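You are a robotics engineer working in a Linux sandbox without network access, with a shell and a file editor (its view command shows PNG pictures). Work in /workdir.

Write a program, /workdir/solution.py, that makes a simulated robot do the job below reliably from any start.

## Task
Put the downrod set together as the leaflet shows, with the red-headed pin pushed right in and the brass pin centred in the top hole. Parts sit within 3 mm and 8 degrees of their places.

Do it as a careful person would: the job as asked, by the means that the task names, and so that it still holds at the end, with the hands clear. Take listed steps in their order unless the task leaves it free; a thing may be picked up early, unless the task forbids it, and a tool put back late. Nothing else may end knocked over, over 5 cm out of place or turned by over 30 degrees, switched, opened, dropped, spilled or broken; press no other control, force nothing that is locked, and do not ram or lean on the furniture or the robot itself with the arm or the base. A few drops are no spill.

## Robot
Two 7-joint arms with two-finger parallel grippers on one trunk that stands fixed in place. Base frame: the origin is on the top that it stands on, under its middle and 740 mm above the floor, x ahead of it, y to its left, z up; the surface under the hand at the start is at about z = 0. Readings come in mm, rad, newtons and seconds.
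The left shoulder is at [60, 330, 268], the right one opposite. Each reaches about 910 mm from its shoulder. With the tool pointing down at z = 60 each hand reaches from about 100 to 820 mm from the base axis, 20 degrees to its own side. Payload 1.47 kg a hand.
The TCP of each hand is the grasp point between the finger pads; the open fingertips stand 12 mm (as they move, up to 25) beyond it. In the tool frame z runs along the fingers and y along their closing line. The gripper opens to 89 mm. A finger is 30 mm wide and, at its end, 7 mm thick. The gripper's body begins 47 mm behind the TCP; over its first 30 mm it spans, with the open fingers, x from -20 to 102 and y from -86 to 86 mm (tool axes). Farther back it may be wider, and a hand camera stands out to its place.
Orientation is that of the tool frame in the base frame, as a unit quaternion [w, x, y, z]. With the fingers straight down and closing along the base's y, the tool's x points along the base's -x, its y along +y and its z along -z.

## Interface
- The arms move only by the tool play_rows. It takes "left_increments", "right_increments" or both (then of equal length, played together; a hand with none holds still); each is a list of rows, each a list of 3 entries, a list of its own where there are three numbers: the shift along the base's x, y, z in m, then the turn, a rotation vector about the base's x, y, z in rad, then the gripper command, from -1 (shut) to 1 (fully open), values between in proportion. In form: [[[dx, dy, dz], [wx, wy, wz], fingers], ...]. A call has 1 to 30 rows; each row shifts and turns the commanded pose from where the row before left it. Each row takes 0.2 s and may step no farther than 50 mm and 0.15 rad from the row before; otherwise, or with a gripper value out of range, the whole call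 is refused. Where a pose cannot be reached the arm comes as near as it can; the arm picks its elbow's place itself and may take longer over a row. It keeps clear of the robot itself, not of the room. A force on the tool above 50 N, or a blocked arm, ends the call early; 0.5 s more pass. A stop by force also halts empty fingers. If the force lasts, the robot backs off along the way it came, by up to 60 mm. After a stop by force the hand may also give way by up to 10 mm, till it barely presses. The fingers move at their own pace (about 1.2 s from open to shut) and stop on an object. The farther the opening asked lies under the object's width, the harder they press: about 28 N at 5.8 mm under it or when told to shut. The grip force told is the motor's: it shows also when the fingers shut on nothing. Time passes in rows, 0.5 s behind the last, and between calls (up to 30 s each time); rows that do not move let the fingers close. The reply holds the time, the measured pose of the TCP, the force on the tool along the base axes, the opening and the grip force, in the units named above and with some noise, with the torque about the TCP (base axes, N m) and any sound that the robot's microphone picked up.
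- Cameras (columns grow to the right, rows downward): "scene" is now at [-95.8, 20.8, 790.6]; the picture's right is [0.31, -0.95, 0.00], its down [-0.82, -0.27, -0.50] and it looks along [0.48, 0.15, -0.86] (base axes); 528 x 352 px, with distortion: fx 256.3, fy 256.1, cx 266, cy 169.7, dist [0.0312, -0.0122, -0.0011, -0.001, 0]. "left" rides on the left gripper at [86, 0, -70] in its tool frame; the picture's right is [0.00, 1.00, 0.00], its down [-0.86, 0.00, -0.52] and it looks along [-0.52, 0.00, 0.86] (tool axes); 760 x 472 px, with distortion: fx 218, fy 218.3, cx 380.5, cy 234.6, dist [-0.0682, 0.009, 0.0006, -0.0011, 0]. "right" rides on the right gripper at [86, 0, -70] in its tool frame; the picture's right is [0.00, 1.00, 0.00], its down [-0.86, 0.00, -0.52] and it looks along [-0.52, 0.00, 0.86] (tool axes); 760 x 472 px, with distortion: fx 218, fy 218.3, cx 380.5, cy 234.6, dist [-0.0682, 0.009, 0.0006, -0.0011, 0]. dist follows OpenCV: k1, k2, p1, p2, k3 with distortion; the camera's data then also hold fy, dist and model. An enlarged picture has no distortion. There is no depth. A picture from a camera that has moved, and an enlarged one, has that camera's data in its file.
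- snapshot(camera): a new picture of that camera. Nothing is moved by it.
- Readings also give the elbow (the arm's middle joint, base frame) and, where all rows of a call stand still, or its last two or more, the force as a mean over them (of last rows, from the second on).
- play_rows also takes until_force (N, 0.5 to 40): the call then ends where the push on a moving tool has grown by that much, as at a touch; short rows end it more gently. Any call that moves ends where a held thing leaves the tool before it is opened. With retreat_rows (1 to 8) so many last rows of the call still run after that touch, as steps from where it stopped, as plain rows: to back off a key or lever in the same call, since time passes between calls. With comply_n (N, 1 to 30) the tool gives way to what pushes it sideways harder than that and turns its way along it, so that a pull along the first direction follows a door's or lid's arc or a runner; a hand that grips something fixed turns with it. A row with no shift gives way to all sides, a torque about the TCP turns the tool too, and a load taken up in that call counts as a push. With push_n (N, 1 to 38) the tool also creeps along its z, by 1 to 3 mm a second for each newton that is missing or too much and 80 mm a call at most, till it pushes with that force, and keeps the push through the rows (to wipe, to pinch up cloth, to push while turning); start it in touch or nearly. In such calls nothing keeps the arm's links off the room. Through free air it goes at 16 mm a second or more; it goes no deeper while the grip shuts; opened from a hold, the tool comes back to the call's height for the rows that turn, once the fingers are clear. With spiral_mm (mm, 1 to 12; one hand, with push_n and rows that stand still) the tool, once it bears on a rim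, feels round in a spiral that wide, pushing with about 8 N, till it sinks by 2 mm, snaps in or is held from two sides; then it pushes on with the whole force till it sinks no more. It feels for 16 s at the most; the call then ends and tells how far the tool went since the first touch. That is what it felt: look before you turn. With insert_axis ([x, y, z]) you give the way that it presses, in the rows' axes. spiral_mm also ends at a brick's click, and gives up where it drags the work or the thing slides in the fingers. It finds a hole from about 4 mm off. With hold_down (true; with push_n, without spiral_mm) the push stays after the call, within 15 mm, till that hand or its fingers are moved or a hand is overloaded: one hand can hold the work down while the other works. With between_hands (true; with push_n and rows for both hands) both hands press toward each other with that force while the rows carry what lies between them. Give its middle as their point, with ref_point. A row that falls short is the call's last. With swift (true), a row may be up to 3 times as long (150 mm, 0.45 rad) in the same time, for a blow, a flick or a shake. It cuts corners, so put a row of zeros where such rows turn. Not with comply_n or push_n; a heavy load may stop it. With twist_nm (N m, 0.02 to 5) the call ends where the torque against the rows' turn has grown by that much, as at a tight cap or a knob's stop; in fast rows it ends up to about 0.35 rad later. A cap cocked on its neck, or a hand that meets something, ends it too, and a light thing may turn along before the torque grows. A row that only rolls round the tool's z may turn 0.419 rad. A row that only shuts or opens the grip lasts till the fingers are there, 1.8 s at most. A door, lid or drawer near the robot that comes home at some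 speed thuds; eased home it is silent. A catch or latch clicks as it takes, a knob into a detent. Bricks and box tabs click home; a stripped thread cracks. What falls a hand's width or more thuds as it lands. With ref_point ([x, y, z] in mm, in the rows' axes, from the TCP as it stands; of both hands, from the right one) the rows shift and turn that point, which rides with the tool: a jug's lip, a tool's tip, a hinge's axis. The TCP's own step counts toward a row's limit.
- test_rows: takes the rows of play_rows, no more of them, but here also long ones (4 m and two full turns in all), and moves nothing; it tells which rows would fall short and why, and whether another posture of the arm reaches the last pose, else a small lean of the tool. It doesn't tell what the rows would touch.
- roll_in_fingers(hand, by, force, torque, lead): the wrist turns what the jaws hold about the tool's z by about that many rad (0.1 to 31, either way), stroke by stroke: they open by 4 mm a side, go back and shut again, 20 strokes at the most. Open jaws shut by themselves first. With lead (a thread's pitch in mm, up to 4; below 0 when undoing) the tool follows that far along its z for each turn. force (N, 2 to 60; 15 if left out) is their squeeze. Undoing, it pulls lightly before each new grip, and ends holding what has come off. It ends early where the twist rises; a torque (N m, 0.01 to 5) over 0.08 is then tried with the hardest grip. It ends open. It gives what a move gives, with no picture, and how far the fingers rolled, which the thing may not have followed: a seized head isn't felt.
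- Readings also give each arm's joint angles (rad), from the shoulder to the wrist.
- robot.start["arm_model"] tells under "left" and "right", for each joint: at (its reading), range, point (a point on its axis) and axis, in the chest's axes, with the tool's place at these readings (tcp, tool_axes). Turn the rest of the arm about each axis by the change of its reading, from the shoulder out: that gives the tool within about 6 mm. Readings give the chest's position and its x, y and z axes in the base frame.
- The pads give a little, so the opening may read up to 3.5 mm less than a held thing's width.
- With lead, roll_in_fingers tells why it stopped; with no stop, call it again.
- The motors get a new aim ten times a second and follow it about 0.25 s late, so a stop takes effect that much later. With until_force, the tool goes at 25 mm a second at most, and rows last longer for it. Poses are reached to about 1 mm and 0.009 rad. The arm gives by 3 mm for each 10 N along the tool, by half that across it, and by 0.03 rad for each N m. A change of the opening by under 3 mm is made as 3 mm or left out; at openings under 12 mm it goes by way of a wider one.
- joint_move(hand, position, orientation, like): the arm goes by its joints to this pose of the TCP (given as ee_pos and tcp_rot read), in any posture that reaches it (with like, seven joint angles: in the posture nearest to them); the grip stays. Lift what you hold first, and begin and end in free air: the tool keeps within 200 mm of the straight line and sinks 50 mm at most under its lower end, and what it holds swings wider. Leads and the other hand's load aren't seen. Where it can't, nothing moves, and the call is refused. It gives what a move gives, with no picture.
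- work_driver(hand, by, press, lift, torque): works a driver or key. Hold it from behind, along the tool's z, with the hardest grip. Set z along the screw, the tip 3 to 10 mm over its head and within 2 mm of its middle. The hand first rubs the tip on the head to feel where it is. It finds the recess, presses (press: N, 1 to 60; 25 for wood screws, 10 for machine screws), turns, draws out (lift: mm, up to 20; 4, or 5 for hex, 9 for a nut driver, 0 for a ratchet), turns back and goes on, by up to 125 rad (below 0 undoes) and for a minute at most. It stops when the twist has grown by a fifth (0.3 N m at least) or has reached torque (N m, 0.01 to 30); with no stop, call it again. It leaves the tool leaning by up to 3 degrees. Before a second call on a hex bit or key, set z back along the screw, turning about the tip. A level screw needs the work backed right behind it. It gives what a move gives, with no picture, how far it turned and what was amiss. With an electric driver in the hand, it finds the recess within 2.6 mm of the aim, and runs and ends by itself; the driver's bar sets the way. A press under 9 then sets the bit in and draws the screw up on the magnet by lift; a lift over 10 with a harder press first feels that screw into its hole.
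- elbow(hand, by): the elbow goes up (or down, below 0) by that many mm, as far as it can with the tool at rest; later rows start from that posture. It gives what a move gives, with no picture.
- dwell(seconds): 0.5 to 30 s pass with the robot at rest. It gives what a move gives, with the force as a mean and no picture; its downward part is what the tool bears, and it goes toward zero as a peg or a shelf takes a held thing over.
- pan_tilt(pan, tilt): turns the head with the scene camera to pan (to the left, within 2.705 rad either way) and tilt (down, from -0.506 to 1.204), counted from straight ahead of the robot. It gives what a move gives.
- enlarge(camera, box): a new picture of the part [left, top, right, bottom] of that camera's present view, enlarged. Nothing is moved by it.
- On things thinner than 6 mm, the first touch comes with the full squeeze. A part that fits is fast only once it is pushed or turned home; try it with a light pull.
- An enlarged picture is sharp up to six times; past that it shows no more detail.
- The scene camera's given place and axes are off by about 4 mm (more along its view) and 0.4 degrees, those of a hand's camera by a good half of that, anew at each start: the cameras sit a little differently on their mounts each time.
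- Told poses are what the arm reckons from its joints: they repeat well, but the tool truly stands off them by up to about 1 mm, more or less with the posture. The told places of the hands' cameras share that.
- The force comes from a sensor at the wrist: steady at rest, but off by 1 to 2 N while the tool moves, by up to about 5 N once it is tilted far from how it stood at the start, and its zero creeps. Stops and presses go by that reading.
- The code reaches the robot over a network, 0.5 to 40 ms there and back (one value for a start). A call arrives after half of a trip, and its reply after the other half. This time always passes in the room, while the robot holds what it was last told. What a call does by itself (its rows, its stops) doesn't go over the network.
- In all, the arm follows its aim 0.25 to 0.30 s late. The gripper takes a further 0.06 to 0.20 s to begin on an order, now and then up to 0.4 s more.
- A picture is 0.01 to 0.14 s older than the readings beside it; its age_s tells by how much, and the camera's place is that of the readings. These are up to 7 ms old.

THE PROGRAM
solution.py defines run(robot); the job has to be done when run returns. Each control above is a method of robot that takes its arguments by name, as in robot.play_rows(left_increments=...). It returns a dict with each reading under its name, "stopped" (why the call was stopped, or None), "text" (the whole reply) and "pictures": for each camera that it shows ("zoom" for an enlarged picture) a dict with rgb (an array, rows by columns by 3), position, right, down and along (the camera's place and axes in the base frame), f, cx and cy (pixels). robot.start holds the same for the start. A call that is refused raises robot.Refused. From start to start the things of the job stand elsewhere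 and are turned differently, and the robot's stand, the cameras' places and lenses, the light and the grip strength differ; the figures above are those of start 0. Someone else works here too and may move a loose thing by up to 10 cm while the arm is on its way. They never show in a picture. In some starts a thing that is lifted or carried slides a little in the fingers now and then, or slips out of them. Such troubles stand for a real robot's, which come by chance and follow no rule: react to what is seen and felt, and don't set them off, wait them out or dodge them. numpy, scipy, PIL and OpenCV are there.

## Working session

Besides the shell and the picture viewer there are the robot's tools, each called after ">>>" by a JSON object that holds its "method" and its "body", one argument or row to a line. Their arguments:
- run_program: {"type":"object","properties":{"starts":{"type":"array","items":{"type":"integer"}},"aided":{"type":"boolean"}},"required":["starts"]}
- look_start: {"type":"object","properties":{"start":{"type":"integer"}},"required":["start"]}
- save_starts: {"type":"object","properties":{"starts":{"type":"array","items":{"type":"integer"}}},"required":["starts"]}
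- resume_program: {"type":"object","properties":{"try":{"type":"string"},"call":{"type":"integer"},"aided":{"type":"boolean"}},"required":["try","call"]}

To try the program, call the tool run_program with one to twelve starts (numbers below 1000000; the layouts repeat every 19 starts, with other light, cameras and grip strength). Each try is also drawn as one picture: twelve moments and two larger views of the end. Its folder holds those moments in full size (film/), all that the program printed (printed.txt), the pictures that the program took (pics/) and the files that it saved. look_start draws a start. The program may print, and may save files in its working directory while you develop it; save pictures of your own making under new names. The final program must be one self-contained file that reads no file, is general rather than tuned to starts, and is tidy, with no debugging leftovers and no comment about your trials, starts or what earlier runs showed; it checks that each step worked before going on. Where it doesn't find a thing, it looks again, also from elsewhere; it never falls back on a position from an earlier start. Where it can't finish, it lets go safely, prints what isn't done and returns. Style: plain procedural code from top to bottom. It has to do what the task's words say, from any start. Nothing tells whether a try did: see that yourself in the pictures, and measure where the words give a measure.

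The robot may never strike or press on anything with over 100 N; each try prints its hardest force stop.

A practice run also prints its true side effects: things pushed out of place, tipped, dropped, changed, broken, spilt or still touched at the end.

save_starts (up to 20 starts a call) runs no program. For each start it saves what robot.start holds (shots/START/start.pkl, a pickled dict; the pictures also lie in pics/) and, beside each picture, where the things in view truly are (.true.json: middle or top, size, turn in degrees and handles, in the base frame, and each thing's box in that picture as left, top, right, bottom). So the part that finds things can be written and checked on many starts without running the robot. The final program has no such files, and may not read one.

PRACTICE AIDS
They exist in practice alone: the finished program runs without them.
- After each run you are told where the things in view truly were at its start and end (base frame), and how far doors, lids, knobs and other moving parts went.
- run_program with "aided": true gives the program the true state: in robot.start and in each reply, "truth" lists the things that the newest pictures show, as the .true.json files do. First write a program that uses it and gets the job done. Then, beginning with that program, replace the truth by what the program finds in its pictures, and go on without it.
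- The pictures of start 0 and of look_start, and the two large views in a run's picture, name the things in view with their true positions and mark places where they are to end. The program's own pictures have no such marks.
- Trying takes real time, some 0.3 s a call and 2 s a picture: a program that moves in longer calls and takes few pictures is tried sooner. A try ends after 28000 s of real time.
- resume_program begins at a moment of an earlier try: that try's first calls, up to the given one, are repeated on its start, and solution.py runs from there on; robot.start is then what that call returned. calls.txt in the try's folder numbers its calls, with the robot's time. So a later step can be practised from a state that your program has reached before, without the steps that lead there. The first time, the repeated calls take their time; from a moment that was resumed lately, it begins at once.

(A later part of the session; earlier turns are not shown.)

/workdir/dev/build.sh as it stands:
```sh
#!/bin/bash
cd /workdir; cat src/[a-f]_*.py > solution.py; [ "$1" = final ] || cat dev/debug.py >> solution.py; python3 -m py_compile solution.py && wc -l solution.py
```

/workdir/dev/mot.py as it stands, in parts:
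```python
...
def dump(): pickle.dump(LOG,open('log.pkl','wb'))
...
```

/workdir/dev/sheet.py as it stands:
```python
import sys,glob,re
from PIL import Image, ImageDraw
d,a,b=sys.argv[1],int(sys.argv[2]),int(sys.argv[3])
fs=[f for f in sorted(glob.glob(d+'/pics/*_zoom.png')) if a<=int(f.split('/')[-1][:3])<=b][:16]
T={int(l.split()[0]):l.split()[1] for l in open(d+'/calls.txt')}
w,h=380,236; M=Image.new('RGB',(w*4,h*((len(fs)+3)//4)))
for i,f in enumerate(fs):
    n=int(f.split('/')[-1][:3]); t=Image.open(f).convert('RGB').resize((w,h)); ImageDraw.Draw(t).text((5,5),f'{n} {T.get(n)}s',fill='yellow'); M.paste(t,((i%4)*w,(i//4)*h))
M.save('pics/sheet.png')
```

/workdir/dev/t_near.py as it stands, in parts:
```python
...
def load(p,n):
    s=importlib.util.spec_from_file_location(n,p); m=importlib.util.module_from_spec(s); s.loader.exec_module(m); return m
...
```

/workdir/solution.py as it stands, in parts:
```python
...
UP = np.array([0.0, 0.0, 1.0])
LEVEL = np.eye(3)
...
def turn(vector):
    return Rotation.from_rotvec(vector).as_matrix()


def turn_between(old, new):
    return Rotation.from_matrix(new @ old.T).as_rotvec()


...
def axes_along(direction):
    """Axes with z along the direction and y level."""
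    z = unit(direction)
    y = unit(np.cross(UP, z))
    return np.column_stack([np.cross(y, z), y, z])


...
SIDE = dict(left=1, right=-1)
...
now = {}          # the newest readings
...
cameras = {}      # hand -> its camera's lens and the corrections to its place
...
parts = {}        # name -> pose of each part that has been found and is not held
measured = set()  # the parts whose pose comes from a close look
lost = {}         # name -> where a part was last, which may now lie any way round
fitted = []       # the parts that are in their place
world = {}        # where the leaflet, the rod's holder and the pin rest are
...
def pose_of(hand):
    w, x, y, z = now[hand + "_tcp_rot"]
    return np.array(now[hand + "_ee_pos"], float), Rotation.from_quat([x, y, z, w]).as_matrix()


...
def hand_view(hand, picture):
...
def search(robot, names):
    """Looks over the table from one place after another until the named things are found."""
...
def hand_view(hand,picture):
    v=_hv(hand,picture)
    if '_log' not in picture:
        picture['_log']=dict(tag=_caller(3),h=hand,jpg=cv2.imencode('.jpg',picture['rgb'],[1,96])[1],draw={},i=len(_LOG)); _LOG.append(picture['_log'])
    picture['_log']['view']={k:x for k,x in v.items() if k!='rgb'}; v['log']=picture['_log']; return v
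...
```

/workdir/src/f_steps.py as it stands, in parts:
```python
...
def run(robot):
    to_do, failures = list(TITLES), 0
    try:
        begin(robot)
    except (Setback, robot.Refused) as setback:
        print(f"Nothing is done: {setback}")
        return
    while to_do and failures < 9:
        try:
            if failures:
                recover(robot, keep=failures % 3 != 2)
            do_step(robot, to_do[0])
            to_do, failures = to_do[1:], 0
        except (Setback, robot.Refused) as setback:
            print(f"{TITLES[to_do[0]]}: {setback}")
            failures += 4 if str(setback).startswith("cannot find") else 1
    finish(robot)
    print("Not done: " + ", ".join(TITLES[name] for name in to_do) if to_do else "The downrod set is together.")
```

```bash
cd /workdir && python3 - <<'E'
import pickle,glob,numpy as np
f=sorted(glob.glob('runs/073_start378/state_*.pkl'))[0]; s=pickle.load(open(f,'rb')); print(s['world'], {k:(v[0].round(),) for k,v in s['parts'].items()})
E
cat > dev/tail378.py <<'E'
_begin=begin
def begin(robot):
    start=dict(robot.dwell(seconds=0.5)); start['pictures']={h:robot.snapshot(camera=h)['pictures'][h] for h in SIDE}
    class R:
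        def __getattr__(s,k): return start if k=='start' else getattr(robot,k)
    _begin(R())
    o=np.array([199.,84,0.]); A=turn(UP*np.radians(165))
    parts.update(coupling=(o,A),rod=(o+5*UP,A),cover=(o+6*UP,LEVEL),ring=(o+52.4*UP,LEVEL),red=(o+22*UP+20*A[:,0],axes_along(-A[:,0])))
    fitted.extend(['coupling','rod','red','cover','ring']); measured.add('coupling')
    for h,mount in {'left': [0.96,-1.06,0.83,0.01,0.87,1.05], 'right': [1.12,-1.46,-1.52,1.8,2.4,2.37]}.items():
        c=cameras[h]; c.update(known=True,mount=np.array(mount)/[1,1,1,1e3,1e3,1e3])
        now.update(robot.dwell(seconds=0.5)); p=robot.enlarge(camera=h,box=[180,25,580,273])['pictures']['zoom']
        c['tilt']+=turn_between(hand_view(h,p)['tool'][1],pose_of(h)[1]); c['shift']+=pose_of(h)[0]-hand_view(h,p)['tool'][0]
    lost['cup']=np.array([215.,-40,120])
    world['holder']=np.array([370,355,0.])
    for k in range(2):
        try: search(robot,['cup','ball','brass','rest']); break
        except Setback as e: print(e)

_step4=do_step
def do_step(robot,name):
    if name not in ('coupling','rod','red','cover','ring'): _step4(robot,name)
_appr=approach
def approach(robot,name,hands,aside):
    if name=='cup': _pk.dump(dict(parts=parts,world=world,fitted=fitted,lost=lost,aim=aim,cameras={h:{k:v for k,v in c.items() if k!='lens'} for h,c in cameras.items()}),open(f"state_{int(now['time_s'])}.pkl",'wb'))
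    return _appr(robot,name,hands,aside)
E
dev/build.sh && sed -i 's/while to_do and failures < 9:/while to_do and failures < 1:/' solution.py && cat dev/tail378.py >> solution.py
```

```text
{'leaflet': (array([508.,  52.,   0.]), array([[ 0.98877108,  0.14943813,  0.        ],
       [-0.14943813,  0.98877108,  0.        ],
       [ 0.        ,  0.        ,  1.        ]])), 'rest': (array([289.26678158, -26.50342746,   0.        ]), array([[ 9.99999858e-01,  5.32255633e-04,  0.00000000e+00],
       [-5.32255633e-04,  9.99999858e-01,  0.00000000e+00],
       [ 0.00000000e+00,  0.00000000e+00,  1.00000000e+00]])), 'holder': array([369.44383473, 355.55342544,   0.        ])} {'cup': (array([ 219., -119.,    0.]),), 'ball': (array([425., 113.,   0.]),), 'brass': (array([332., 115.,   3.]),), 'coupling': (array([199.,  84.,   0.]),), 'rod': (array([199.,  84.,   5.]),), 'red': (array([180.,  89.,  22.]),), 'cover': (array([199.,  84.,   6.]),), 'ring': (array([199.,  84.,  52.]),)}
2221 solution.py
```

>>> {"method": "resume_program", "body": {
  "try": "072_start378",
  "call": 246
}}

```text
start 378: the program ran to its end; ended at 589 s after 145 calls; force stops 0; side effects: none; picture: runs/074_start378/film.png
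truly, at the start (base frame, mm): motor coupling middle [191.0, 104.0, 18.0], turned 108.0 degrees; short downrod middle [370.0, 355.0, 73.0], turned -60.0 degrees; red-headed pin middle [172.0, -18.0, 5.0], turned 27.0 degrees; coupling cover middle [217.0, 219.0, 23.0], turned 30.0 degrees; trim ring middle [345.0, 209.0, 6.0], turned -10.0 degrees; ceiling cup middle [219.0, -118.0, 23.0], turned 66.0 degrees; hanger ball middle [424.0, 114.0, 15.0], turned -2.0 degrees; brass pin middle [333.0, 136.0, 3.0], turned -95.0 degrees; downrod leaflet middle [593.0, 36.0, 133.0], turned -98.0 degrees
truly, at the end (base frame, mm): motor coupling middle [201.0, 82.0, 18.0], turned 165.0 degrees; short downrod middle [202.0, 82.0, 78.0], turned -16.0 degrees; coupling cover middle [202.0, 82.0, 29.0], turned -30.0 degrees; trim ring middle [201.0, 82.0, 58.0], turned -72.0 degrees; ceiling cup middle [202.0, 82.0, 86.0], turned 112.0 degrees; hanger ball middle [202.0, 82.0, 81.0], turned -95.0 degrees; brass pin middle [201.0, 82.0, 133.0], turned 164.0 degrees
The downrod set is together.
```

```bash
cd /workdir && grep -n "scan\|attitude\|take" runs/074_start378/log.txt | head -30 | cut -c1-220; sed -n 240,250p runs/072_start378/calls.txt
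```

```text
8: 377.1   attitude cup find_fallen<scan # [2] 0.86 mid [ 218.62 -117.97   23.37] axis [-0.01 -0.01  1.  ]
9: 377.1   attitude cup find_fallen<scan # [2] 0.62 mid [  84.07 -273.66   34.86] axis [-0.06 -0.79  0.6 ]
10: 377.1   attitude cup find_fallen<scan # [2] 0.64 mid [ 79.86 270.51  33.48] axis [-0.01  0.73  0.69]
11: 377.1   scan # 2 {'cup': [219.0, -118.0], 'brass': [334.0, 135.0]} (array([290.58, -25.18]), 0)
13: 388.1   attitude cup find_fallen<scan # [3] 0.85 mid [ 218.42 -117.97   23.31] axis [ 0.   -0.01  1.  ]
14: 388.1   scan # 3 {'cup': [218.0, -118.0]} (array([289.69, -24.73]), 0)
17: 400.1   attitude cup find_fallen<scan # [4] 0.86 mid [ 218.71 -118.15   23.06] axis [ 0. -0.  1.]
18: 400.1   attitude cup find_fallen<scan # [4] 0.47 mid [417.04  92.01  51.25] axis [ 0.63  0.24 -0.74]
19: 400.1   attitude cup find_fallen<scan # [4] 0.62 mid [194.92  79.26  37.  ] axis [ 0.79 -0.34  0.51]
20: 400.1   scan # 4 {'cup': [219.0, -118.0], 'brass': [334.0, 134.0], 'ball': [425.0, 114.0]} (array([290.02, -26.16]), 0)
23: 413.1   attitude cup find_fallen<scan # [5] 0.86 mid [ 218.26 -117.86   23.05] axis [0. 0. 1.]
24: 413.1   scan # 5 {'cup': [218.0, -118.0]} (array([289.99, -25.24]), 0)
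25: 413.1   attitude cup measure<close_in # [6] 0.82 mid [ 218.39 -117.8    23.12] axis [0. 0. 1.]
29: 421.7   attitude cup measure<close_in # [6, 7] 0.80 mid [ 218.37 -117.82   22.64] axis [0. 0. 1.]
31: 421.7   take cup {'cost': 0.0, 'room': 30.0, 'direct': 1.0}
32: 426.2 r move<take 1 [ 252.  -151.   106.7] yaw 45 lean 0 F [0.1, 0.2, -0.2] w 24.9 q [ 1.  -0.6 -0.3  2.9 -0.2  0.8  0.1]  
33: 429.1 r feel<take 10 [ 251.8 -150.9   61.3] yaw 45 lean 0 F [0.2, 0.3, 0.0] w 24.9 q [ 1.  -0.4 -0.3  3.  -0.2  0.6  0.1]  
34: 431.3 r grip<take 2 [ 251.8 -150.9   61.5] yaw 45 lean 0 F [0.3, 0.4, 0.2] w 5.5 q [ 1.  -0.4 -0.3  3.  -0.2  0.6  0.1]  
52: 470.5   scan # 12 {'brass': [334.0, 136.0], 'ball': [423.0, 114.0]} (array([290.95, -24.2 ]), 0)
56: 473.4   take ball {'cost': 0.0, 'room': 22.7, 'direct': 1.0}
57: 475.1 l move<take 1 [422.6 113.9  86.5] yaw -30 lean 0 F [-0.1, -0.1, -0.3] w 64.7 q [ 0.4  0.1  0.2  2.4 -0.   0.7  0. ]  
58: 478.0 l feel<take 10 [423.2 114.   41.5] yaw -30 lean 0 F [-0.4, 0.0, 0.2] w 64.7 q [ 0.4  0.2  0.2  2.4 -0.1  0.5  0.1]  
59: 480.0 l grip<take 2 [423.3 114.   41.6] yaw -30 lean 0 F [-0.4, -0.2, -0.2] w 45.5 q [ 0.4  0.2  0.2  2.4 -0.1  0.5  0.1]  
76: 509.4   scan # 19 {'brass': [333.0, 135.0]} (array([290.95, -24.2 ]), 0)
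81: 512.1   take brass {'cost': 0.0, 'room': 30.0, 'direct': 1.0}
82: 513.9 l move<take 1 [336.1 163.9  70.7] yaw -95 lean 0 F [-0.2, -0.1, 0.1] w 18.3 q [ 0.9 -0.2 -0.3  2.8 -0.1  0.6 -1. ]  
83: 516.7 l feel<take 9 [335.5 164.   26.2] yaw -95 lean 0 F [-0.3, 0.0, 0.1] w 18.3 q [ 0.9 -0.  -0.3  2.8 -0.   0.4 -1.1]  
84: 517.9 l feel<take 6 [335.7 163.9  25.5] yaw -95 lean 0 F [-0.3, 0.2, 0.1] w 18.3 q [ 0.9 -0.  -0.3  2.8 -0.   0.4 -1.1] stopped in row 3 (left hand): the force on the tool changed by as much as was asked; the c 
85: 519.8 l grip<take 2 [335.7 163.9  25.5] yaw -95 lean 0 F [0.0, 0.1, 0.0] w 6.1 q [ 0.9 -0.  -0.3  2.8 -0.   0.4 -1.1]  
240 343.8 s play_rows
241 343.8 s enlarge
242 344.7 s enlarge
243 345.5 s test_rows
244 347.2 s play_rows
245 348.1 s elbow
246 348.1 s enlarge
247 349.8 s play_rows
248 352.8 s play_rows
249 354.7 s play_rows
250 356.3 s play_rows
```

View /workdir/runs/072_start378/film/11_3416s.png

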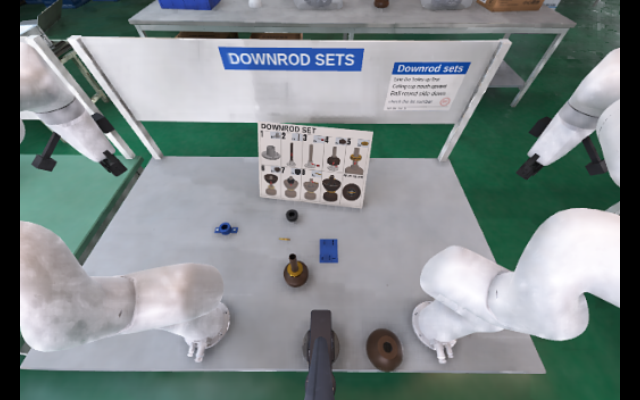

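>>> {"method": "resume_program", "body": {
  "try": "072_start378",
  "call": 259
}}

```text
start 378: the program ran to its end; ended at 496 s after 64 calls; force stops 0; side effects: none; picture: runs/075_start378/film.png
truly, at the start (base frame, mm): motor coupling middle [191.0, 104.0, 18.0], turned 108.0 degrees; short downrod middle [370.0, 355.0, 73.0], turned -60.0 degrees; red-headed pin middle [172.0, -18.0, 5.0], turned 27.0 degrees; coupling cover middle [217.0, 219.0, 23.0], turned 30.0 degrees; trim ring middle [345.0, 209.0, 6.0], turned -10.0 degrees; ceiling cup middle [219.0, -118.0, 23.0], turned 66.0 degrees; hanger ball middle [424.0, 114.0, 15.0], turned -2.0 degrees; brass pin middle [333.0, 136.0, 3.0], turned -95.0 degrees; downrod leaflet middle [593.0, 36.0, 133.0], turned -98.0 degrees
truly, at the end (base frame, mm): motor coupling middle [201.0, 82.0, 18.0], turned 165.0 degrees; short downrod middle [201.0, 82.0, 78.0], turned -15.0 degrees; coupling cover middle [202.0, 82.0, 29.0], turned -30.0 degrees; trim ring middle [201.0, 82.0, 58.0], turned -72.0 degrees; ceiling cup middle [317.0, -127.0, 23.0], turned -15.0 degrees; hanger ball middle [435.0, 90.0, 15.0], turned 37.0 degrees; brass pin middle [333.0, 136.0, 3.0], turned -95.0 degrees
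ceiling cup: stopped in row 3 (left hand): the held thing left the tool; the commanded pose is now the measured one
Not done: ceiling cup, hanger ball, brass pin
```

```bash
cd /workdir && cut -c1-260 runs/075_start378/log.txt | head -60
```

```text
 369.3 l move<begin 4 [206.6 157.1 359.9] yaw -30 lean 0 F [-0.1, -0.1, -0.3] w 20.9 q [ 0.7 -0.8  0.1  2.3  0.1  1.7  0.2]  
 372.1 l begin<begin 9 [201.2 161.2 359.9] yaw 30 lean 0 F [-0.5, 0.1, -0.2] w 20.9 q [ 0.3 -0.9  0.3  2.3  0.2  1.7  1.1]  
 374.3 r move<begin 6 [ 371.9 -548.2  360. ] yaw -109 lean 0 F [0.4, 0.0, -0.2] w 19.7 q [-0.1 -0.4 -0.4  2.  -0.1  1.5  1.4]  
 376.4 r begin<begin 6 [ 240.1 -456.1  359.6] yaw -115 lean 0 F [0.4, 0.3, -0.1] w 19.7 q [-0.2 -0.9 -0.2  2.3 -0.2  1.7  1.7]  
 383.9 l park<begin 20 [370.4 547.9 340. ] yaw 150 lean 0 F [-0.1, -0.1, -0.2] w 20.9 q [-0.6 -0.3 -0.1  2.1 -0.   1.4  2. ]  
 386.0 r park<begin 6 [ 372.1 -548.6  340.1] yaw -150 lean 0 F [0.1, 0.1, -0.1] w 19.7 q [-0.3 -0.3 -0.3  2.  -0.1  1.4  2.1]  
 393.5 r search<begin 22 [215.  -40.2 260.9] yaw 0 lean 0 F [0.2, 0.2, -0.4] w 19.7 q [ 0.7 -0.5  0.3  2.4  0.2  1.2  0.9]  
 393.5   attitude cup find_fallen<scan # [2] 0.64 mid [  87.07 -275.57   33.79] axis [-0.29 -0.68  0.67]
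 393.5   attitude cup find_fallen<scan # [2] 0.58 mid [101.14 279.99  32.58] axis [-0.27  0.6   0.75]
 393.5   attitude cup find_fallen<scan # [2] 0.51 mid [219.57  55.79  42.4 ] axis [-0.85  0.43  0.3 ]
 393.5   scan # 2 {'brass': [335.0, 136.0]} (array([290.93, -24.88]), 0)
 403.2 r search<begin 12 [215.5 -40.2 261. ] yaw 86 lean 0 F [0.2, 0.1, -0.1] w 19.7 q [ 1.  -0.5  0.1  2.4  0.   1.2 -0.5]  
 403.2   scan # 3 {'ball': [436.0, 91.0]} (array([289.62, -24.04]), 0)
 411.4 r search<begin 24 [215.5 -40.  261.1] yaw -86 lean 0 F [0.2, 0.1, -0.3] w 19.7 q [ 0.4 -0.6  0.6  2.4  0.3  1.3  2.3]  
 412.6   elbow [ 0.9 -0.5  0.2  2.4  0.1  1.2  2.5] [ 0.35 -0.1   0.47]
 412.6   attitude cup find_fallen<scan # [4] 0.58 mid [410.67 119.97  34.66] axis [0.74 0.25 0.62]
 412.6   attitude cup find_fallen<scan # [4] 0.63 mid [214.99  71.85  53.89] axis [-0.96 -0.15 -0.22]
 412.6   scan # 4 {'brass': [334.0, 135.0], 'ball': [437.0, 91.0]} (array([290.28, -25.85]), 0)
 420.4 r search<begin 12 [350.9  -0.5 381.1] yaw -0 lean 0 F [0.1, 0.0, -0.3] w 19.7 q [ 0.9 -0.1 -0.1  1.7 -0.   1.5  0.9]  
 420.4   attitude cup find_fallen<scan # [5] 0.81 mid [446.52 161.02  23.94] axis [ 0.    0.02 -1.  ]
 420.4   attitude cup find_fallen<scan # [5] 0.55 mid [119.53 295.66  33.78] axis [-0.69  0.3   0.66]
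 420.4   attitude cup find_fallen<scan # [5] 0.67 mid [  95.6  -278.05   34.73] axis [-0.36 -0.65  0.67]
 420.4   attitude cup find_fallen<scan # [5] 0.60 mid [233.47  69.06  40.24] axis [-0.92 -0.05  0.39]
 420.4   scan # 5 {'brass': [335.0, 136.0], 'ball': [437.0, 91.0], 'cup': [447.0, 161.0]} (array([291.89, -23.89]), 0)
 420.4 == STEP cup
 434.3 r park<approach 22 [ 370.4 -548.5  341.2] yaw -149 lean 0 F [0.4, 0.0, 0.0] w 19.7 q [ 0.2 -0.4 -0.6  2.  -0.2  1.5  2.2]  
 435.3   elbow [-0.  -0.4 -0.5  2.1 -0.2  1.4  2.2] [-0.21 -0.28  0.54]
 444.2 l approach<approach 37 [397.9 196.4 213.8] yaw -120 lean 44 F [-0.5, 0.1, -0.2] w 0.0 q [ 1.6 -0.8 -1.4  2.3 -0.   1.2 -1.7]  
 445.8   elbow [ 1.  -0.1 -1.   2.3  0.6  1.4 -2.3] [ 0.03 -0.28  0.42]
 445.8   scan # 6 {'brass': [333.0, 135.0], 'ball': [435.0, 89.0]} (array([289.69, -25.44]), 0)
 445.8   attitude cup measure<close_in # [7] 0.77 mid [445.3  159.62  24.64] axis [ 0.03 -0.01 -1.  ]
 450.1 l approach<approach 4 [447.7 167.  114.5] yaw -120 lean 45 F [0.1, 0.0, -0.4] w 0.0 q [ 0.9  0.4 -0.9  2.1  1.   1.4 -2.7]  
 451.1   elbow [ 0.7  0.3 -0.7  2.2  0.9  1.4 -2.6] [-0.29 -0.11  0.54]
 451.1   attitude cup measure<close_in # [7, 8] 0.75 mid [444.57 160.09  27.47] axis [ 0.02 -0.01 -1.  ]
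 451.1   take cup {'cost': 11.5, 'room': 30.0, 'direct': 0.0}
 454.7 l move<take 1 [446.8 166.4 116.8] yaw -121 lean 45 F [-0.6, 0.0, -0.8] w 0.0 q [ 0.7  0.3 -0.7  2.1  0.9  1.4 -2.6]  
 456.3     step [0. 0. 0.] at [446.8 166.5 116.8] F [-0.41  0.07 -0.7 ]
 459.3 l feel<take 10 [447.4 166.8  71.8] yaw -121 lean 45 F [-0.2, 0.3, -0.4] w 0.0 q [ 0.7  0.4 -0.7  2.1  1.   1.3 -2.7]  
 461.5 l feel<take 7 [447.2 166.6  62.6] yaw -121 lean 45 F [-0.1, 0.0, -0.4] w 0.0 q [ 0.7  0.5 -0.7  2.1  1.   1.3 -2.7] stopped in row 9 (left hand): the force on the tool changed by as much as was asked; the c 
 462.7 l move<take 1 [447.2 166.5  65.1] yaw -121 lean 45 F [-0.5, 0.1, -0.2] w 0.0 q [ 0.7  0.5 -0.7  2.1  1.   1.3 -2.7]  
 464.6 l grip<take 2 [447.5 166.4  66.6] yaw -120 lean 45 F [-1.2, -0.3, 2.9] w 26.4 q [ 0.7  0.5 -0.7  2.1  1.   1.3 -2.7]  
 466.2 l move<back_off 3 [447.  166.4 110.4] yaw -121 lean 45 F [-0.6, 0.2, -1.5] w 26.1 q [ 0.7  0.3 -0.7  2.1  0.9  1.4 -2.6]  
 467.8     step [0. 0. 0.] at [447.1 166.5 110.3] F [-0.46  0.22 -1.46]
 467.8   fit cup put_down<fetch # [9] 0.48 at [445.45 161.37  91.62] d [-3.65 -0.78  0.29] rot [ 0.76  0.22 -0.  ] yaw 1.9
 467.8   fit cup put_down<fetch # [9] 0.48 at [445.44 161.38  91.53] d [-0.06 -0.82 -3.06] rot [0.76 0.21 0.  ] yaw 1.9
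 467.8   fit cup put_down<fetch # [9] 0.33 at [445.57 161.63  95.56] d [-4.73 -0.81  0.71] rot [ 0.44 -0.89  0.  ] yaw 1.6
 467.8   fit cup put_down<fetch # [9] 0.36 at [445.26 161.76  88.74] d [ 1.47 -0.45 -4.67] rot [-1.08 -0.32  0.  ] yaw 0.6
 467.8   fit cup put_down<fetch # [9] 0.27 at [446.79 160.11 104.2 ] d [-1.83 -2.8  -1.48] rot [ 1.3  -3.21 -0.  ] yaw 2.2
 467.8   fit cup put_down<fetch # [9] 0.25 at [446.32 163.2   77.57] d [-4.01 -0.4  -1.39] rot [ 1.14 -1.19  0.  ] yaw 2.1
 467.8   fit cup put_down<fetch # [9] 0.29 at [446.97 164.97  91.11] d [-6.93 -0.29 -2.24] rot [ 1.46 -2.07 -0.  ] yaw 2.2
 467.8   fit cup put_down<fetch # [9] 0.31 at [446.68 162.69  88.68] d [-3.5  -1.15 -2.42] rot [ 0.44 -3.39 -0.  ] yaw 1.6
 467.8   fit cup put_down<fetch # [9] 0.27 at [444.79 161.09  96.75] d [-3.45 -0.43  0.31] rot [-1.57 -0.65  0.  ] yaw 0.1
 467.8   fit cup put_down<fetch # [9] 0.36 at [445.79 162.66  83.67] d [-3.02 -0.32 -1.96] rot [-0.71 -3.4   0.  ] yaw 0.8
 467.8   fit cup put_down<fetch # [9] 0.21 at [446.77 160.09 104.31] d [-1.91 -2.79 -1.69] rot [ 0.34 -1.72  0.  ] yaw 1.4
 467.8   fit cup put_down<fetch # [9] 0.34 at [446.23 163.18  79.89] d [-2.51 -0.4  -3.16] rot [-1.73 -1.72  0.  ] yaw 0.0
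 467.8   fit cup put_down<fetch # [9] 0.31 at [445.29 161.18  91.68] d [-3.27 -0.74  0.59] rot [ 1.13 -0.18  0.  ] yaw 2.0
 467.8   fit cup put_down<fetch # [9] 0.28 at [445.41 161.18  91.13] d [-0.06 -0.88 -2.46] rot [ 2.89 -1.21 -0.  ] yaw 3.3
 467.8   fit cup put_down<fetch # [9] 0.33 at [444.72 160.79  96.02] d [-3.43 -0.51  1.36] rot [ 1.27  1.26 -0.  ] yaw 2.2
 467.8   fit cup put_down<fetch # [9] 0.26 at [445.51 161.15  89.95] d [ 2.75 -1.   -5.06] rot [ 0.31 -1.67  0.  ] yaw 1.3
 467.8   fit cup put_down<fetch # [9] 0.29 at [443.77 160.23 102.03] d [-2.15 -0.07  1.18] rot [ 0.16  1.15 -0.  ] yaw 1.4
```

```bash
cd /workdir && python3 dev/sheet.py runs/072_start378 360 470; python3 - <<'E'
import glob,json,re
for f in sorted(glob.glob('runs/072_start378/pics/*_zoom.json'),key=lambda f:int(f.split('/')[-1].split('_')[0])):
    n=int(f.split('/')[-1].split('_')[0])
    if 360<n<620:
        d=json.load(open(f)); print(n,[round(x) for x in d['position']],[round(x,2) for x in d['along']],round(d['f']))
E
tail -12 runs/075_start378/log.txt | cut -c1-260; cat src/c_vision.py | sed -n 1,10p
```

```text
362 [258, -35, 331] [-0.04, -0.51, -0.86] 369
367 [-54, -74, 262] [0.93, -0.07, -0.36] 369
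368 [-54, -74, 262] [0.93, -0.07, -0.36] 555
371 [79, -31, 329] [-0.28, -0.43, -0.86] 369
384 [109, -143, 330] [-0.46, 0.25, -0.86] 369
388 [436, 0, 449] [-0.52, 0.0, -0.85] 369
395 [436, 281, 451] [-0.52, -0.0, -0.86] 369
401 [437, -280, 450] [-0.52, 0.0, -0.86] 369
404 [337, -120, 330] [-0.52, 0.0, -0.86] 369
410 [335, 121, 331] [-0.51, 0.0, -0.86] 369
416 [363, -410, 330] [-0.52, 0.01, -0.86] 369
422 [361, 410, 332] [-0.51, 0.0, -0.86] 369
425 [515, -120, 331] [-0.51, 0.0, -0.86] 369
428 [516, 121, 331] [-0.52, -0.0, -0.85] 369
434 [517, -400, 329] [-0.52, 0.0, -0.85] 369
441 [516, 401, 330] [-0.52, -0.0, -0.85] 369
447 [257, -34, 329] [-0.04, -0.52, -0.85] 369
503 [120, -101, 330] [-0.52, 0.0, -0.85] 369
515 [110, -142, 330] [-0.45, 0.25, -0.86] 369
519 [436, 1, 450] [-0.52, -0.0, -0.86] 369
526 [436, 280, 450] [-0.52, 0.0, -0.85] 369
532 [436, -280, 450] [-0.52, 0.0, -0.85] 369
535 [337, -120, 329] [-0.52, 0.0, -0.85] 369
541 [336, 121, 331] [-0.52, 0.0, -0.86] 369
547 [363, -409, 330] [-0.51, 0.0, -0.86] 369
553 [361, 410, 331] [-0.52, 0.0, -0.86] 369
557 [515, -120, 331] [-0.52, 0.0, -0.86] 369
560 [515, 120, 331] [-0.52, 0.0, -0.86] 369
566 [517, -400, 329] [-0.52, 0.0, -0.85] 369
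571 [516, 401, 331] [-0.52, -0.0, -0.85] 369
577 [258, -34, 330] [-0.04, -0.52, -0.86] 369
581 [-50, -75, 265] [0.92, -0.06, -0.39] 369
582 [-50, -75, 265] [0.92, -0.06, -0.39] 564
587 [79, -30, 329] [-0.28, -0.44, -0.86] 369
599 [108, -142, 331] [-0.45, 0.25, -0.86] 369
603 [437, 0, 451] [-0.52, 0.0, -0.85] 369
610 [436, 280, 450] [-0.52, 0.0, -0.86] 369
615 [437, -280, 451] [-0.52, -0.0, -0.86] 369
618 [336, -120, 330] [-0.52, -0.0, -0.86] 369
 477.6   fit cup put_down<fetch # [10] 0.34 at [ 289.09 -155.72  103.19] d [ 6.12 -0.11 -2.74] rot [0.5  3.32 0.  ] yaw 113.7
 477.6   fit cup put_down<fetch # [10] 0.37 at [ 294.27 -152.97  101.92] d [3.32 0.79 0.24] rot [-0.56 -1.12 -0.  ] yaw 112.2
 477.6   fit cup put_down<fetch # [10] 0.28 at [ 280.35 -161.31  103.92] d [ 2.79 -0.84  1.53] rot [0.24 0.74 0.  ] yaw 112.5
 477.6   fit cup put_down<fetch # [10] 0.37 at [ 295.56 -152.04  101.57] d [0.89 0.83 2.58] rot [-0.22 -0.73  0.  ] yaw 112.1
 477.6   fit cup put_down<fetch # [10] 0.22 at [ 281.45 -169.81  102.96] d [4.67 6.63 2.06] rot [-0.15  0.44 -0.  ] yaw 112.6
 480.8 l move<put_down 1 [ 304.5 -146.1  101.4] yaw 36 lean 51 F [-0.6, 0.1, -1.1] w 26.1 q [ 1.   0.5 -0.2  1.9  1.1  1.3  0.8]  
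 483.8 l feel<put_down 10 [ 304.5 -145.7   52.2] yaw 37 lean 52 F [-0.3, 0.0, -1.2] w 26.1 q [ 0.9  0.6 -0.2  1.9  1.1  1.2  0.7]  
 486.1 l grip<let_go 2 [ 304.6 -145.5   51.8] yaw 37 lean 52 F [-0.3, 0.3, -0.1] w 0.0 q [ 0.9  0.6 -0.2  1.9  1.1  1.2  0.7]  
 487.0 l move<back_off 6 [ 321.7 -133.3   69.2] yaw 37 lean 52 F [-0.4, 0.5, -0.5] w 2.0 q [ 0.9  0.6 -0.2  1.8  1.1  1.3  0.7] stopped in row 3 (left hand): the held thing left the tool; the commanded pose is now the  
 487.0 !! SETBACK stopped in row 3 (left hand): the held thing left the tool; the commanded pose is now the measured one
 495.2 l park<finish 33 [371.2 548.1 340.8] yaw 150 lean 0 F [-0.1, -0.3, -0.4] w 20.0 q [ 0.1 -0.4 -0.6  2.1 -0.2  1.4  2.2]  
 496.2   elbow [-0.1 -0.4 -0.4  2.1 -0.2  1.4  2.2] [ 0.05 -0.    0.16]

# ---------------------------------------------------------------- outlines in pictures

def project(view, points):
    q = (points - view["eye"]) @ view["axes"]
    depth = np.maximum(q[..., 2], 1.0)
    x, y = q[..., 0] / depth, q[..., 1] / depth
    r2 = np.minimum(x * x + y * y, 4.0)
    scale = view["f"] * (1 + view["dist"][0] * r2 + view["dist"][1] * r2 * r2)
    return np.stack([x * scale + view["cx"], y * scale + view["cy"]], -1)
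```

View /workdir/pics/sheet.png

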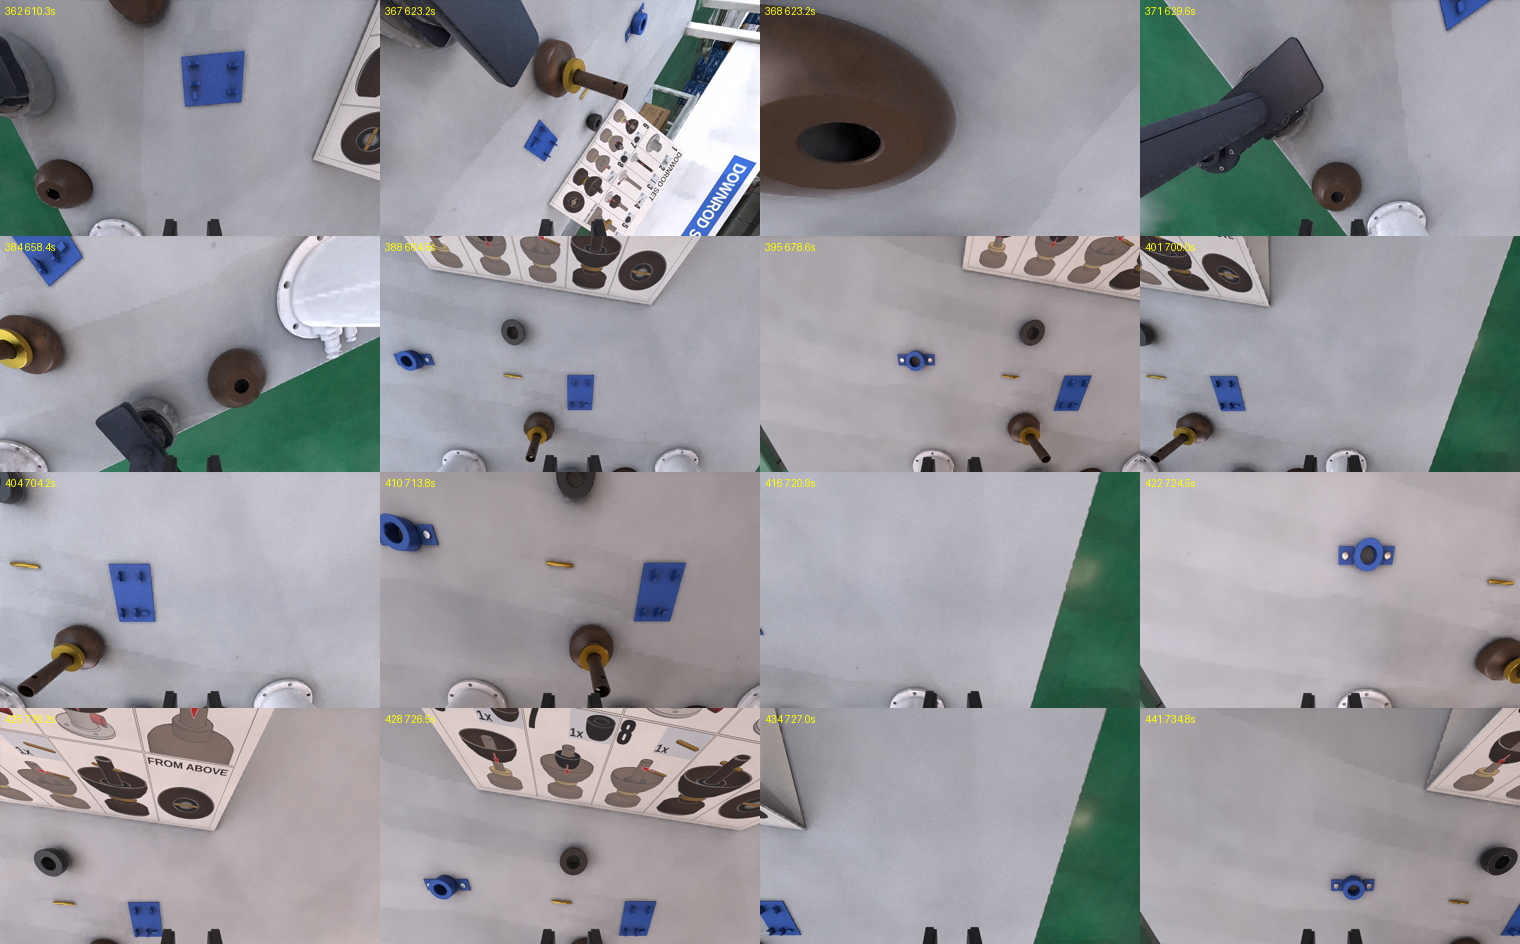

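```bash
cd /workdir && sed -n '/^def blot/,$p' src/c_vision.py; cat dev/t_355.py | head -40
```

```text
def blot(mask, view, points, margin):
    """Clears from a picture's mask what the hull of these points covers."""
    hull = cv2.convexHull(np.clip(project(view, points), -2e4, 2e4).astype(np.int32))
    cv2.fillConvexPoly(mask, hull, 0)
    cv2.polylines(mask, [hull], True, 0, 2 * margin)


def open_table(view):
    """A mask of the picture without the leaflet, the robot's feet and what is far away."""
    height, width = view["rgb"].shape[:2]
    ground = on_plane(view, np.dstack(np.meshgrid(np.arange(width), np.arange(height))), 0)
    mask = ((np.abs(ground[..., 0] - 350) < 370) & (np.abs(ground[..., 1]) < 720)).astype(np.uint8)
    origin, axes = world["leaflet"]
    mask[((ground - origin) @ axes)[..., 0] > LEAFLET_DEPTH] = 0
    corners = leaflet_face(*block((-LEAFLET_WIDTH / 2, LEAFLET_WIDTH / 2), (0, LEAFLET_FACE), gap=60).T)
    blot(mask, view, origin + np.vstack([corners, corners * [1, 1, 0]]) @ axes.T, 6)
    for foot in (*SHOULDER.values(), np.zeros(3)):
        blot(mask, view, foot + circle(62, 0, 16), 1)
    for name, pose in view["screens"].items():
        blot(mask, view, skin_of(name, pose), 2)
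    for side in (1, -1):
        pad = block((-17, 17), (0, 16), (-20, fingertip(view["gap"]) + 1), gap=50) + [0, view["gap"] / 2, 0]
        blot(mask, view, view["tool"][0] + (pad * [1, side, 1]) @ view["tool"][1].T, 2)
    return mask


def colours(view, mask):
    """Masks of the colours of the parts, judged against the bare table."""
    rgb = cv2.GaussianBlur(view["rgb"].astype(np.float32), (0, 0), 0.8) + 4
    pale = (mask > 0) & (rgb.min(2) > 0.65 * rgb.max(2)) & (rgb.mean(2) > 0.6 * np.percentile(rgb, 70))
    table = np.median(rgb[pale], 0) if pale.sum() > 500 else np.median(rgb, (0, 1))
    r, g, b = np.moveaxis(rgb / table, 2, 0)
    light = (r + g + b) / 3
    found = dict(red=(r > 1.6 * g) & (r > 1.6 * b) & (r > 0.5),
                 gold=(g > 1.35 * b) & (r > 1.55 * b) & (r < 1.55 * g) & (r > 0.4),
                 blue=(b > 1.5 * r) & (b > 1.2 * g))
    plain = ~(found["red"] | found["gold"] | found["blue"])
    glossy_brown = (r > 1.12 * b) & (r > 1.07 * g)
    found.update(dark=plain & ((light < 0.7) & (g < 1.3 * r) | glossy_brown), pale=plain & (light > 0.6))
    return {name: (where & (mask > 0)).astype(np.uint8) for name, where in found.items()}


def circle_mean(layers, view, radius, z):
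    """For each place on the map, the mean of the layers round a level circle over that place.

    The layers show the picture as cast on the table; each point takes the one for its direction."""
    grow = view["eye"][2] / (view["eye"][2] - z)
    offsets = np.round(circle(radius * grow / MAP_CELL, 0, 32)).astype(int)
    total = sum(np.roll(layers[k // 2 % len(layers)], -offset[:2], (0, 1)) for k, offset in enumerate(offsets))
    under = (view["eye"][1::-1] - MAP_CORNER[::-1]) / MAP_CELL
    back = np.column_stack([grow * np.eye(2), (1 - grow) * under])
    return cv2.warpAffine(total / 32, back, total.shape[::-1], flags=cv2.INTER_LINEAR | cv2.WARP_INVERSE_MAP)


def find_standing(view, mask, tints, names):
    """Candidates (score, name, pose) for the parts that stand on the table."""
    cells = MAP_CORNER + MAP_CELL * np.moveaxis(np.indices((500, 960)), 0, -1)
    pixels = project(view, np.insert(cells, 2, 0, -1))
    gradient = gradients(sample(view["rgb"], pixels), 1.0)
    valid = cv2.erode(sample(mask, pixels), np.ones((5, 5), np.uint8))
    rims = [valid * soft(edge_across(gradient, np.sin(a), np.cos(a))).astype(np.float32)
            for a in (np.arange(8) + 0.25) * np.pi / 8]
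    candidates = []
    for name in names:
        sign = SIGNS[name]
        tint = [sample(tints[sign["colour"]], pixels).astype(np.float32)]
        likeness = (np.mean([circle_mean(rims, view, *rim) for rim in sign["rims"]], 0)
                    * np.mean([circle_mean(tint, view, *face) for face in sign["faces"]], 0) ** 2)
        for _ in range(3):
            cell = np.unravel_index(likeness.argmax(), likeness.shape)
            if likeness[cell] < 0.1:
                break
            pose, score = fit(name, [view], (flat(cells[cell]), LEVEL), [3, 3, 0, 0, 0, 0], 2)
            candidates.append((np.sqrt(score * likeness[cell]), name, pose))
            cv2.circle(likeness, (int(cell[1]), int(cell[0])), 20, 0, -1)
    return candidates


def blobs(view, mask, z):
    """The mask's patches as points on the level z, the largest first."""
    _, labels, stats, _ = cv2.connectedComponentsWithStats(cv2.dilate(mask, np.ones((3, 3), np.uint8)))
    order = [k for k in 1 + np.argsort(-stats[1:, cv2.CC_STAT_AREA]) if stats[k, cv2.CC_STAT_AREA] > 20]
    return [on_plane(view, np.argwhere((labels == k) & (mask > 0))[:, ::-1], z) for k in order[:6]]


def find_rod(view, tints):
    """Candidates (score, name, pose) for the rod from its blue holder, for pictures in which its top is unclear."""
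    candidates = []
    for patch in blobs(view, tints["blue"], 15):
        pose, score = fit("rod", [view], (flat(patch.mean(0)), LEVEL), [5, 5, 0, 0, 0, 0], 12)
        pixels = project(view, pose[0] + np.arange(45, 120, 10)[:, None] * UP)
        dark = (in_picture(view, pixels) * sample(tints["dark"], pixels)).mean()
        candidates.append((0.8 * np.sqrt(score) * min(dark / 0.8, 1), "rod", pose))
    return candidates


def lying(name, point, yaw):
    """The pose of a pin that lies with the middle of its coloured part at this point."""
    direction = unit(heading(yaw) + UP * (RED_SLOPE if name == "red" else 0))
    return point - direction * PIN_BELLIES[name][0], axes_along(direction)


def find_pin(view, tint, name):
    """Candidates (score, name, pose) for a pin, from the patches of its colour."""
    candidates = []
    for patch in blobs(view, tint, PIN_BELLIES[name][1]):
        middle, size, angle = cv2.minAreaRect(patch[:, :2].astype(np.float32))
        if not (8 < max(size) < 32 if name == "red" else 15 < max(size) < 58 and min(size) < 18):
            continue
        point = np.array([*middle, patch[0, 2]])
        yaws = np.arange(0, 360, 10) if name == "red" else angle + 90 * (size[1] > size[0]) + np.arange(-8, 9, 4)
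        poses = [lying(name, point, yaw) for yaw in np.radians(yaws)]
        pose = max(poses, key=lambda pose: match(name, view, pose, 3)["score"])
        pose, score = fit(name, [view], pose, [3, 3, 0, 0, 0, 0.1], 3, pivot=SHAPES[name]["height"] / 2)
        candidates.append((score, name, pose))
    return candidates


def find_rest(view, blue):
    """The pose of the pin rest if all of it shows in the picture."""
    for patch in blobs(view, blue, REST_BLOCKS[0][4]):
        middle, size, angle = cv2.minAreaRect(patch[:, :2].astype(np.float32))
        if 82 < max(size) < 105 and 56 < min(size) < 78:
            yaw = np.radians(angle + 90 * (size[1] > size[0]))
            return max((fit("rest", [view], (flat(middle), turn(UP * (yaw + half))), [3, 3, 0, 0, 0, 0.05], 6)
                        for half in (0, np.pi)), key=lambda result: result[1])[0]
    return None


def coarse(view, point, grain):
    """The view with its picture made so small that a pixel covers grain mm at the point."""
    by = max(grain * view["f"] / np.linalg.norm(view["eye"] - point), 1)
    return dict({key: value for key, value in view.items() if isinstance(key, str)},
                rgb=cv2.resize(view["rgb"], None, fx=1 / by, fy=1 / by, interpolation=cv2.INTER_AREA),
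                f=view["f"] / by, cx=(view["cx"] + 0.5) / by - 0.5, cy=(view["cy"] + 0.5) / by - 0.5)


def grounded(name, eye, point, axes):
    """The pose of a part that touches the table in this attitude, with its middle in line with the point."""
    middle = axes[:, 2] * SHAPES[name]["height"] / 2
    z = middle[2] - (SHAPES[name]["skin"] @ axes[2]).min()
    return eye + (point - eye) * (eye[2] - z) / (eye[2] - point[2]) - middle, axes


def any_attitude(name, views, point, yaw, reach, hints=()):
    """The pose and score of a part that may lie any way round, seen in line with this point."""
    slopes = np.radians((-25, -12, 0, 12, 25) if name == "rod" else (-65, -40, -15, 15, 35, 60))
    yaws = yaw + np.radians((-6, 0, 6) if name == "rod" else np.arange(0, 360, 30))
    attitudes = [axes_along(heading(a) + np.tan(slope) * UP) for slope in slopes for a in yaws]
    eye, rough = views[-1]["eye"], coarse(views[-1], point, 0.8)
    poses = [grounded(name, eye, point, axes) for axes in attitudes + [LEVEL, turn([np.pi, 0, 0])]]
    poses = sorted(poses, key=lambda pose: -match(name, rough, pose, reach)["score"])[:6] + list(hints)
    spread = [10, 10, 6 * (len(views) > 1), 0.2, 0.2, 0.2]
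    for grain, slide, keep in ((0.8, reach, 3), (0.35, 2, 1), (0, 1, 1)):
        small = [coarse(view, point, grain) for view in views]
        results = sorted((fit(name, small, pose, spread, slide, pivot=SHAPES[name]["height"] / 2) for pose in poses),
                         key=lambda result: -result[1])[:keep]
        poses = [pose if spread[2] else grounded(name, eye, middle_of(name, pose), pose[1]) for pose, _ in results]
    pose, score = results[0]
    return reversed_pose(name, pose) if name in ("rod", "ring") and pose[1][2, 2] < 0 else pose, score


def find_fallen(view, mask, tint, name):
    """Candidates (score, name, pose) for a part in any attitude, from the edges that the mask leaves."""
    gradient = gradients(view["rgb"], 1.0)
    busy = mask * (gradient[..., 0] + gradient[..., 2] > 0.04).astype(np.uint8)
    across = max(2 * SHAPES[name]["radius"], SHAPES[name]["height"])
    candidates = []
    for patch in blobs(view, cv2.morphologyEx(busy, cv2.MORPH_CLOSE, np.ones((11, 11), np.uint8)), 15):
        middle, size, angle = cv2.minAreaRect(patch[:, :2].astype(np.float32))
        if 0.55 * across < max(size) < 1.7 * across and min(size) > 0.7 * SHAPES[name]["radius"]:
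            yaw = np.radians(angle + 90 * (size[1] > size[0]))
            pose, score = any_attitude(name, [view], np.array([*middle, 15]), yaw, 0.2 * across)
            pixels = project(view, skin_of(name, pose))
            coloured = sample(cv2.dilate(tint * mask, np.ones((5, 5), np.uint8)), pixels).mean()
            shown = (in_picture(view, pixels) * sample(mask, pixels)).mean()
            candidates.append((score * min(coloured / 0.7, 1) * min(shown / 0.85, 1) ** 2, name, pose))
    return candidates
import sys,json,glob,importlib.util
import numpy as np, cv2
from PIL import Image
spec=importlib.util.spec_from_file_location('s',sys.argv[1]); s=importlib.util.module_from_spec(spec); spec.loader.exec_module(s)
def pic(f):
    j=json.load(open(f.replace('.png','.json'))); j['rgb']=np.array(Image.open(f).convert('RGB')); return j
def view(f):
    v=s.plain_view(pic(f)); axes=v['axes']@s.CAMERA_AXES.T
    v.update(tool=(v['eye']-axes@s.CAMERA_AT,axes),gap=20,screens={}); return v
if __name__=='__main__':
    d=sys.argv[2]; fs=sorted(glob.glob(d+'/pics/*_zoom.png'))
    s.world['leaflet'],sc=s.find_leaflet(s.plain_view(pic(fs[0])))
    out=[]
    for f in fs[1:6]:
        v=view(f); m=s.open_table(v); t=s.colours(v,m)
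        C=s.find_standing(v,m,t,['cover'])
        print(f[-12:],[(round(c,2),p[0][:2].round().tolist()) for c,n,p in C])
        u=s.project(v,np.array([283,61,25.])).astype(int); sl=np.s_[max(u[1]-70,0):u[1]+70,max(u[0]-70,0):u[0]+70]
        k=np.dstack([t['red']*255+t['gold']*200,t['gold']*200+t['pale']*120,t['dark']*255]).astype(np.uint8)
        out.append(np.vstack([cv2.resize(v['rgb'][sl],(250,250)),cv2.resize(k[sl],(250,250))]))
    Image.fromarray(np.hstack(out)).save('pics/t355.png')
```

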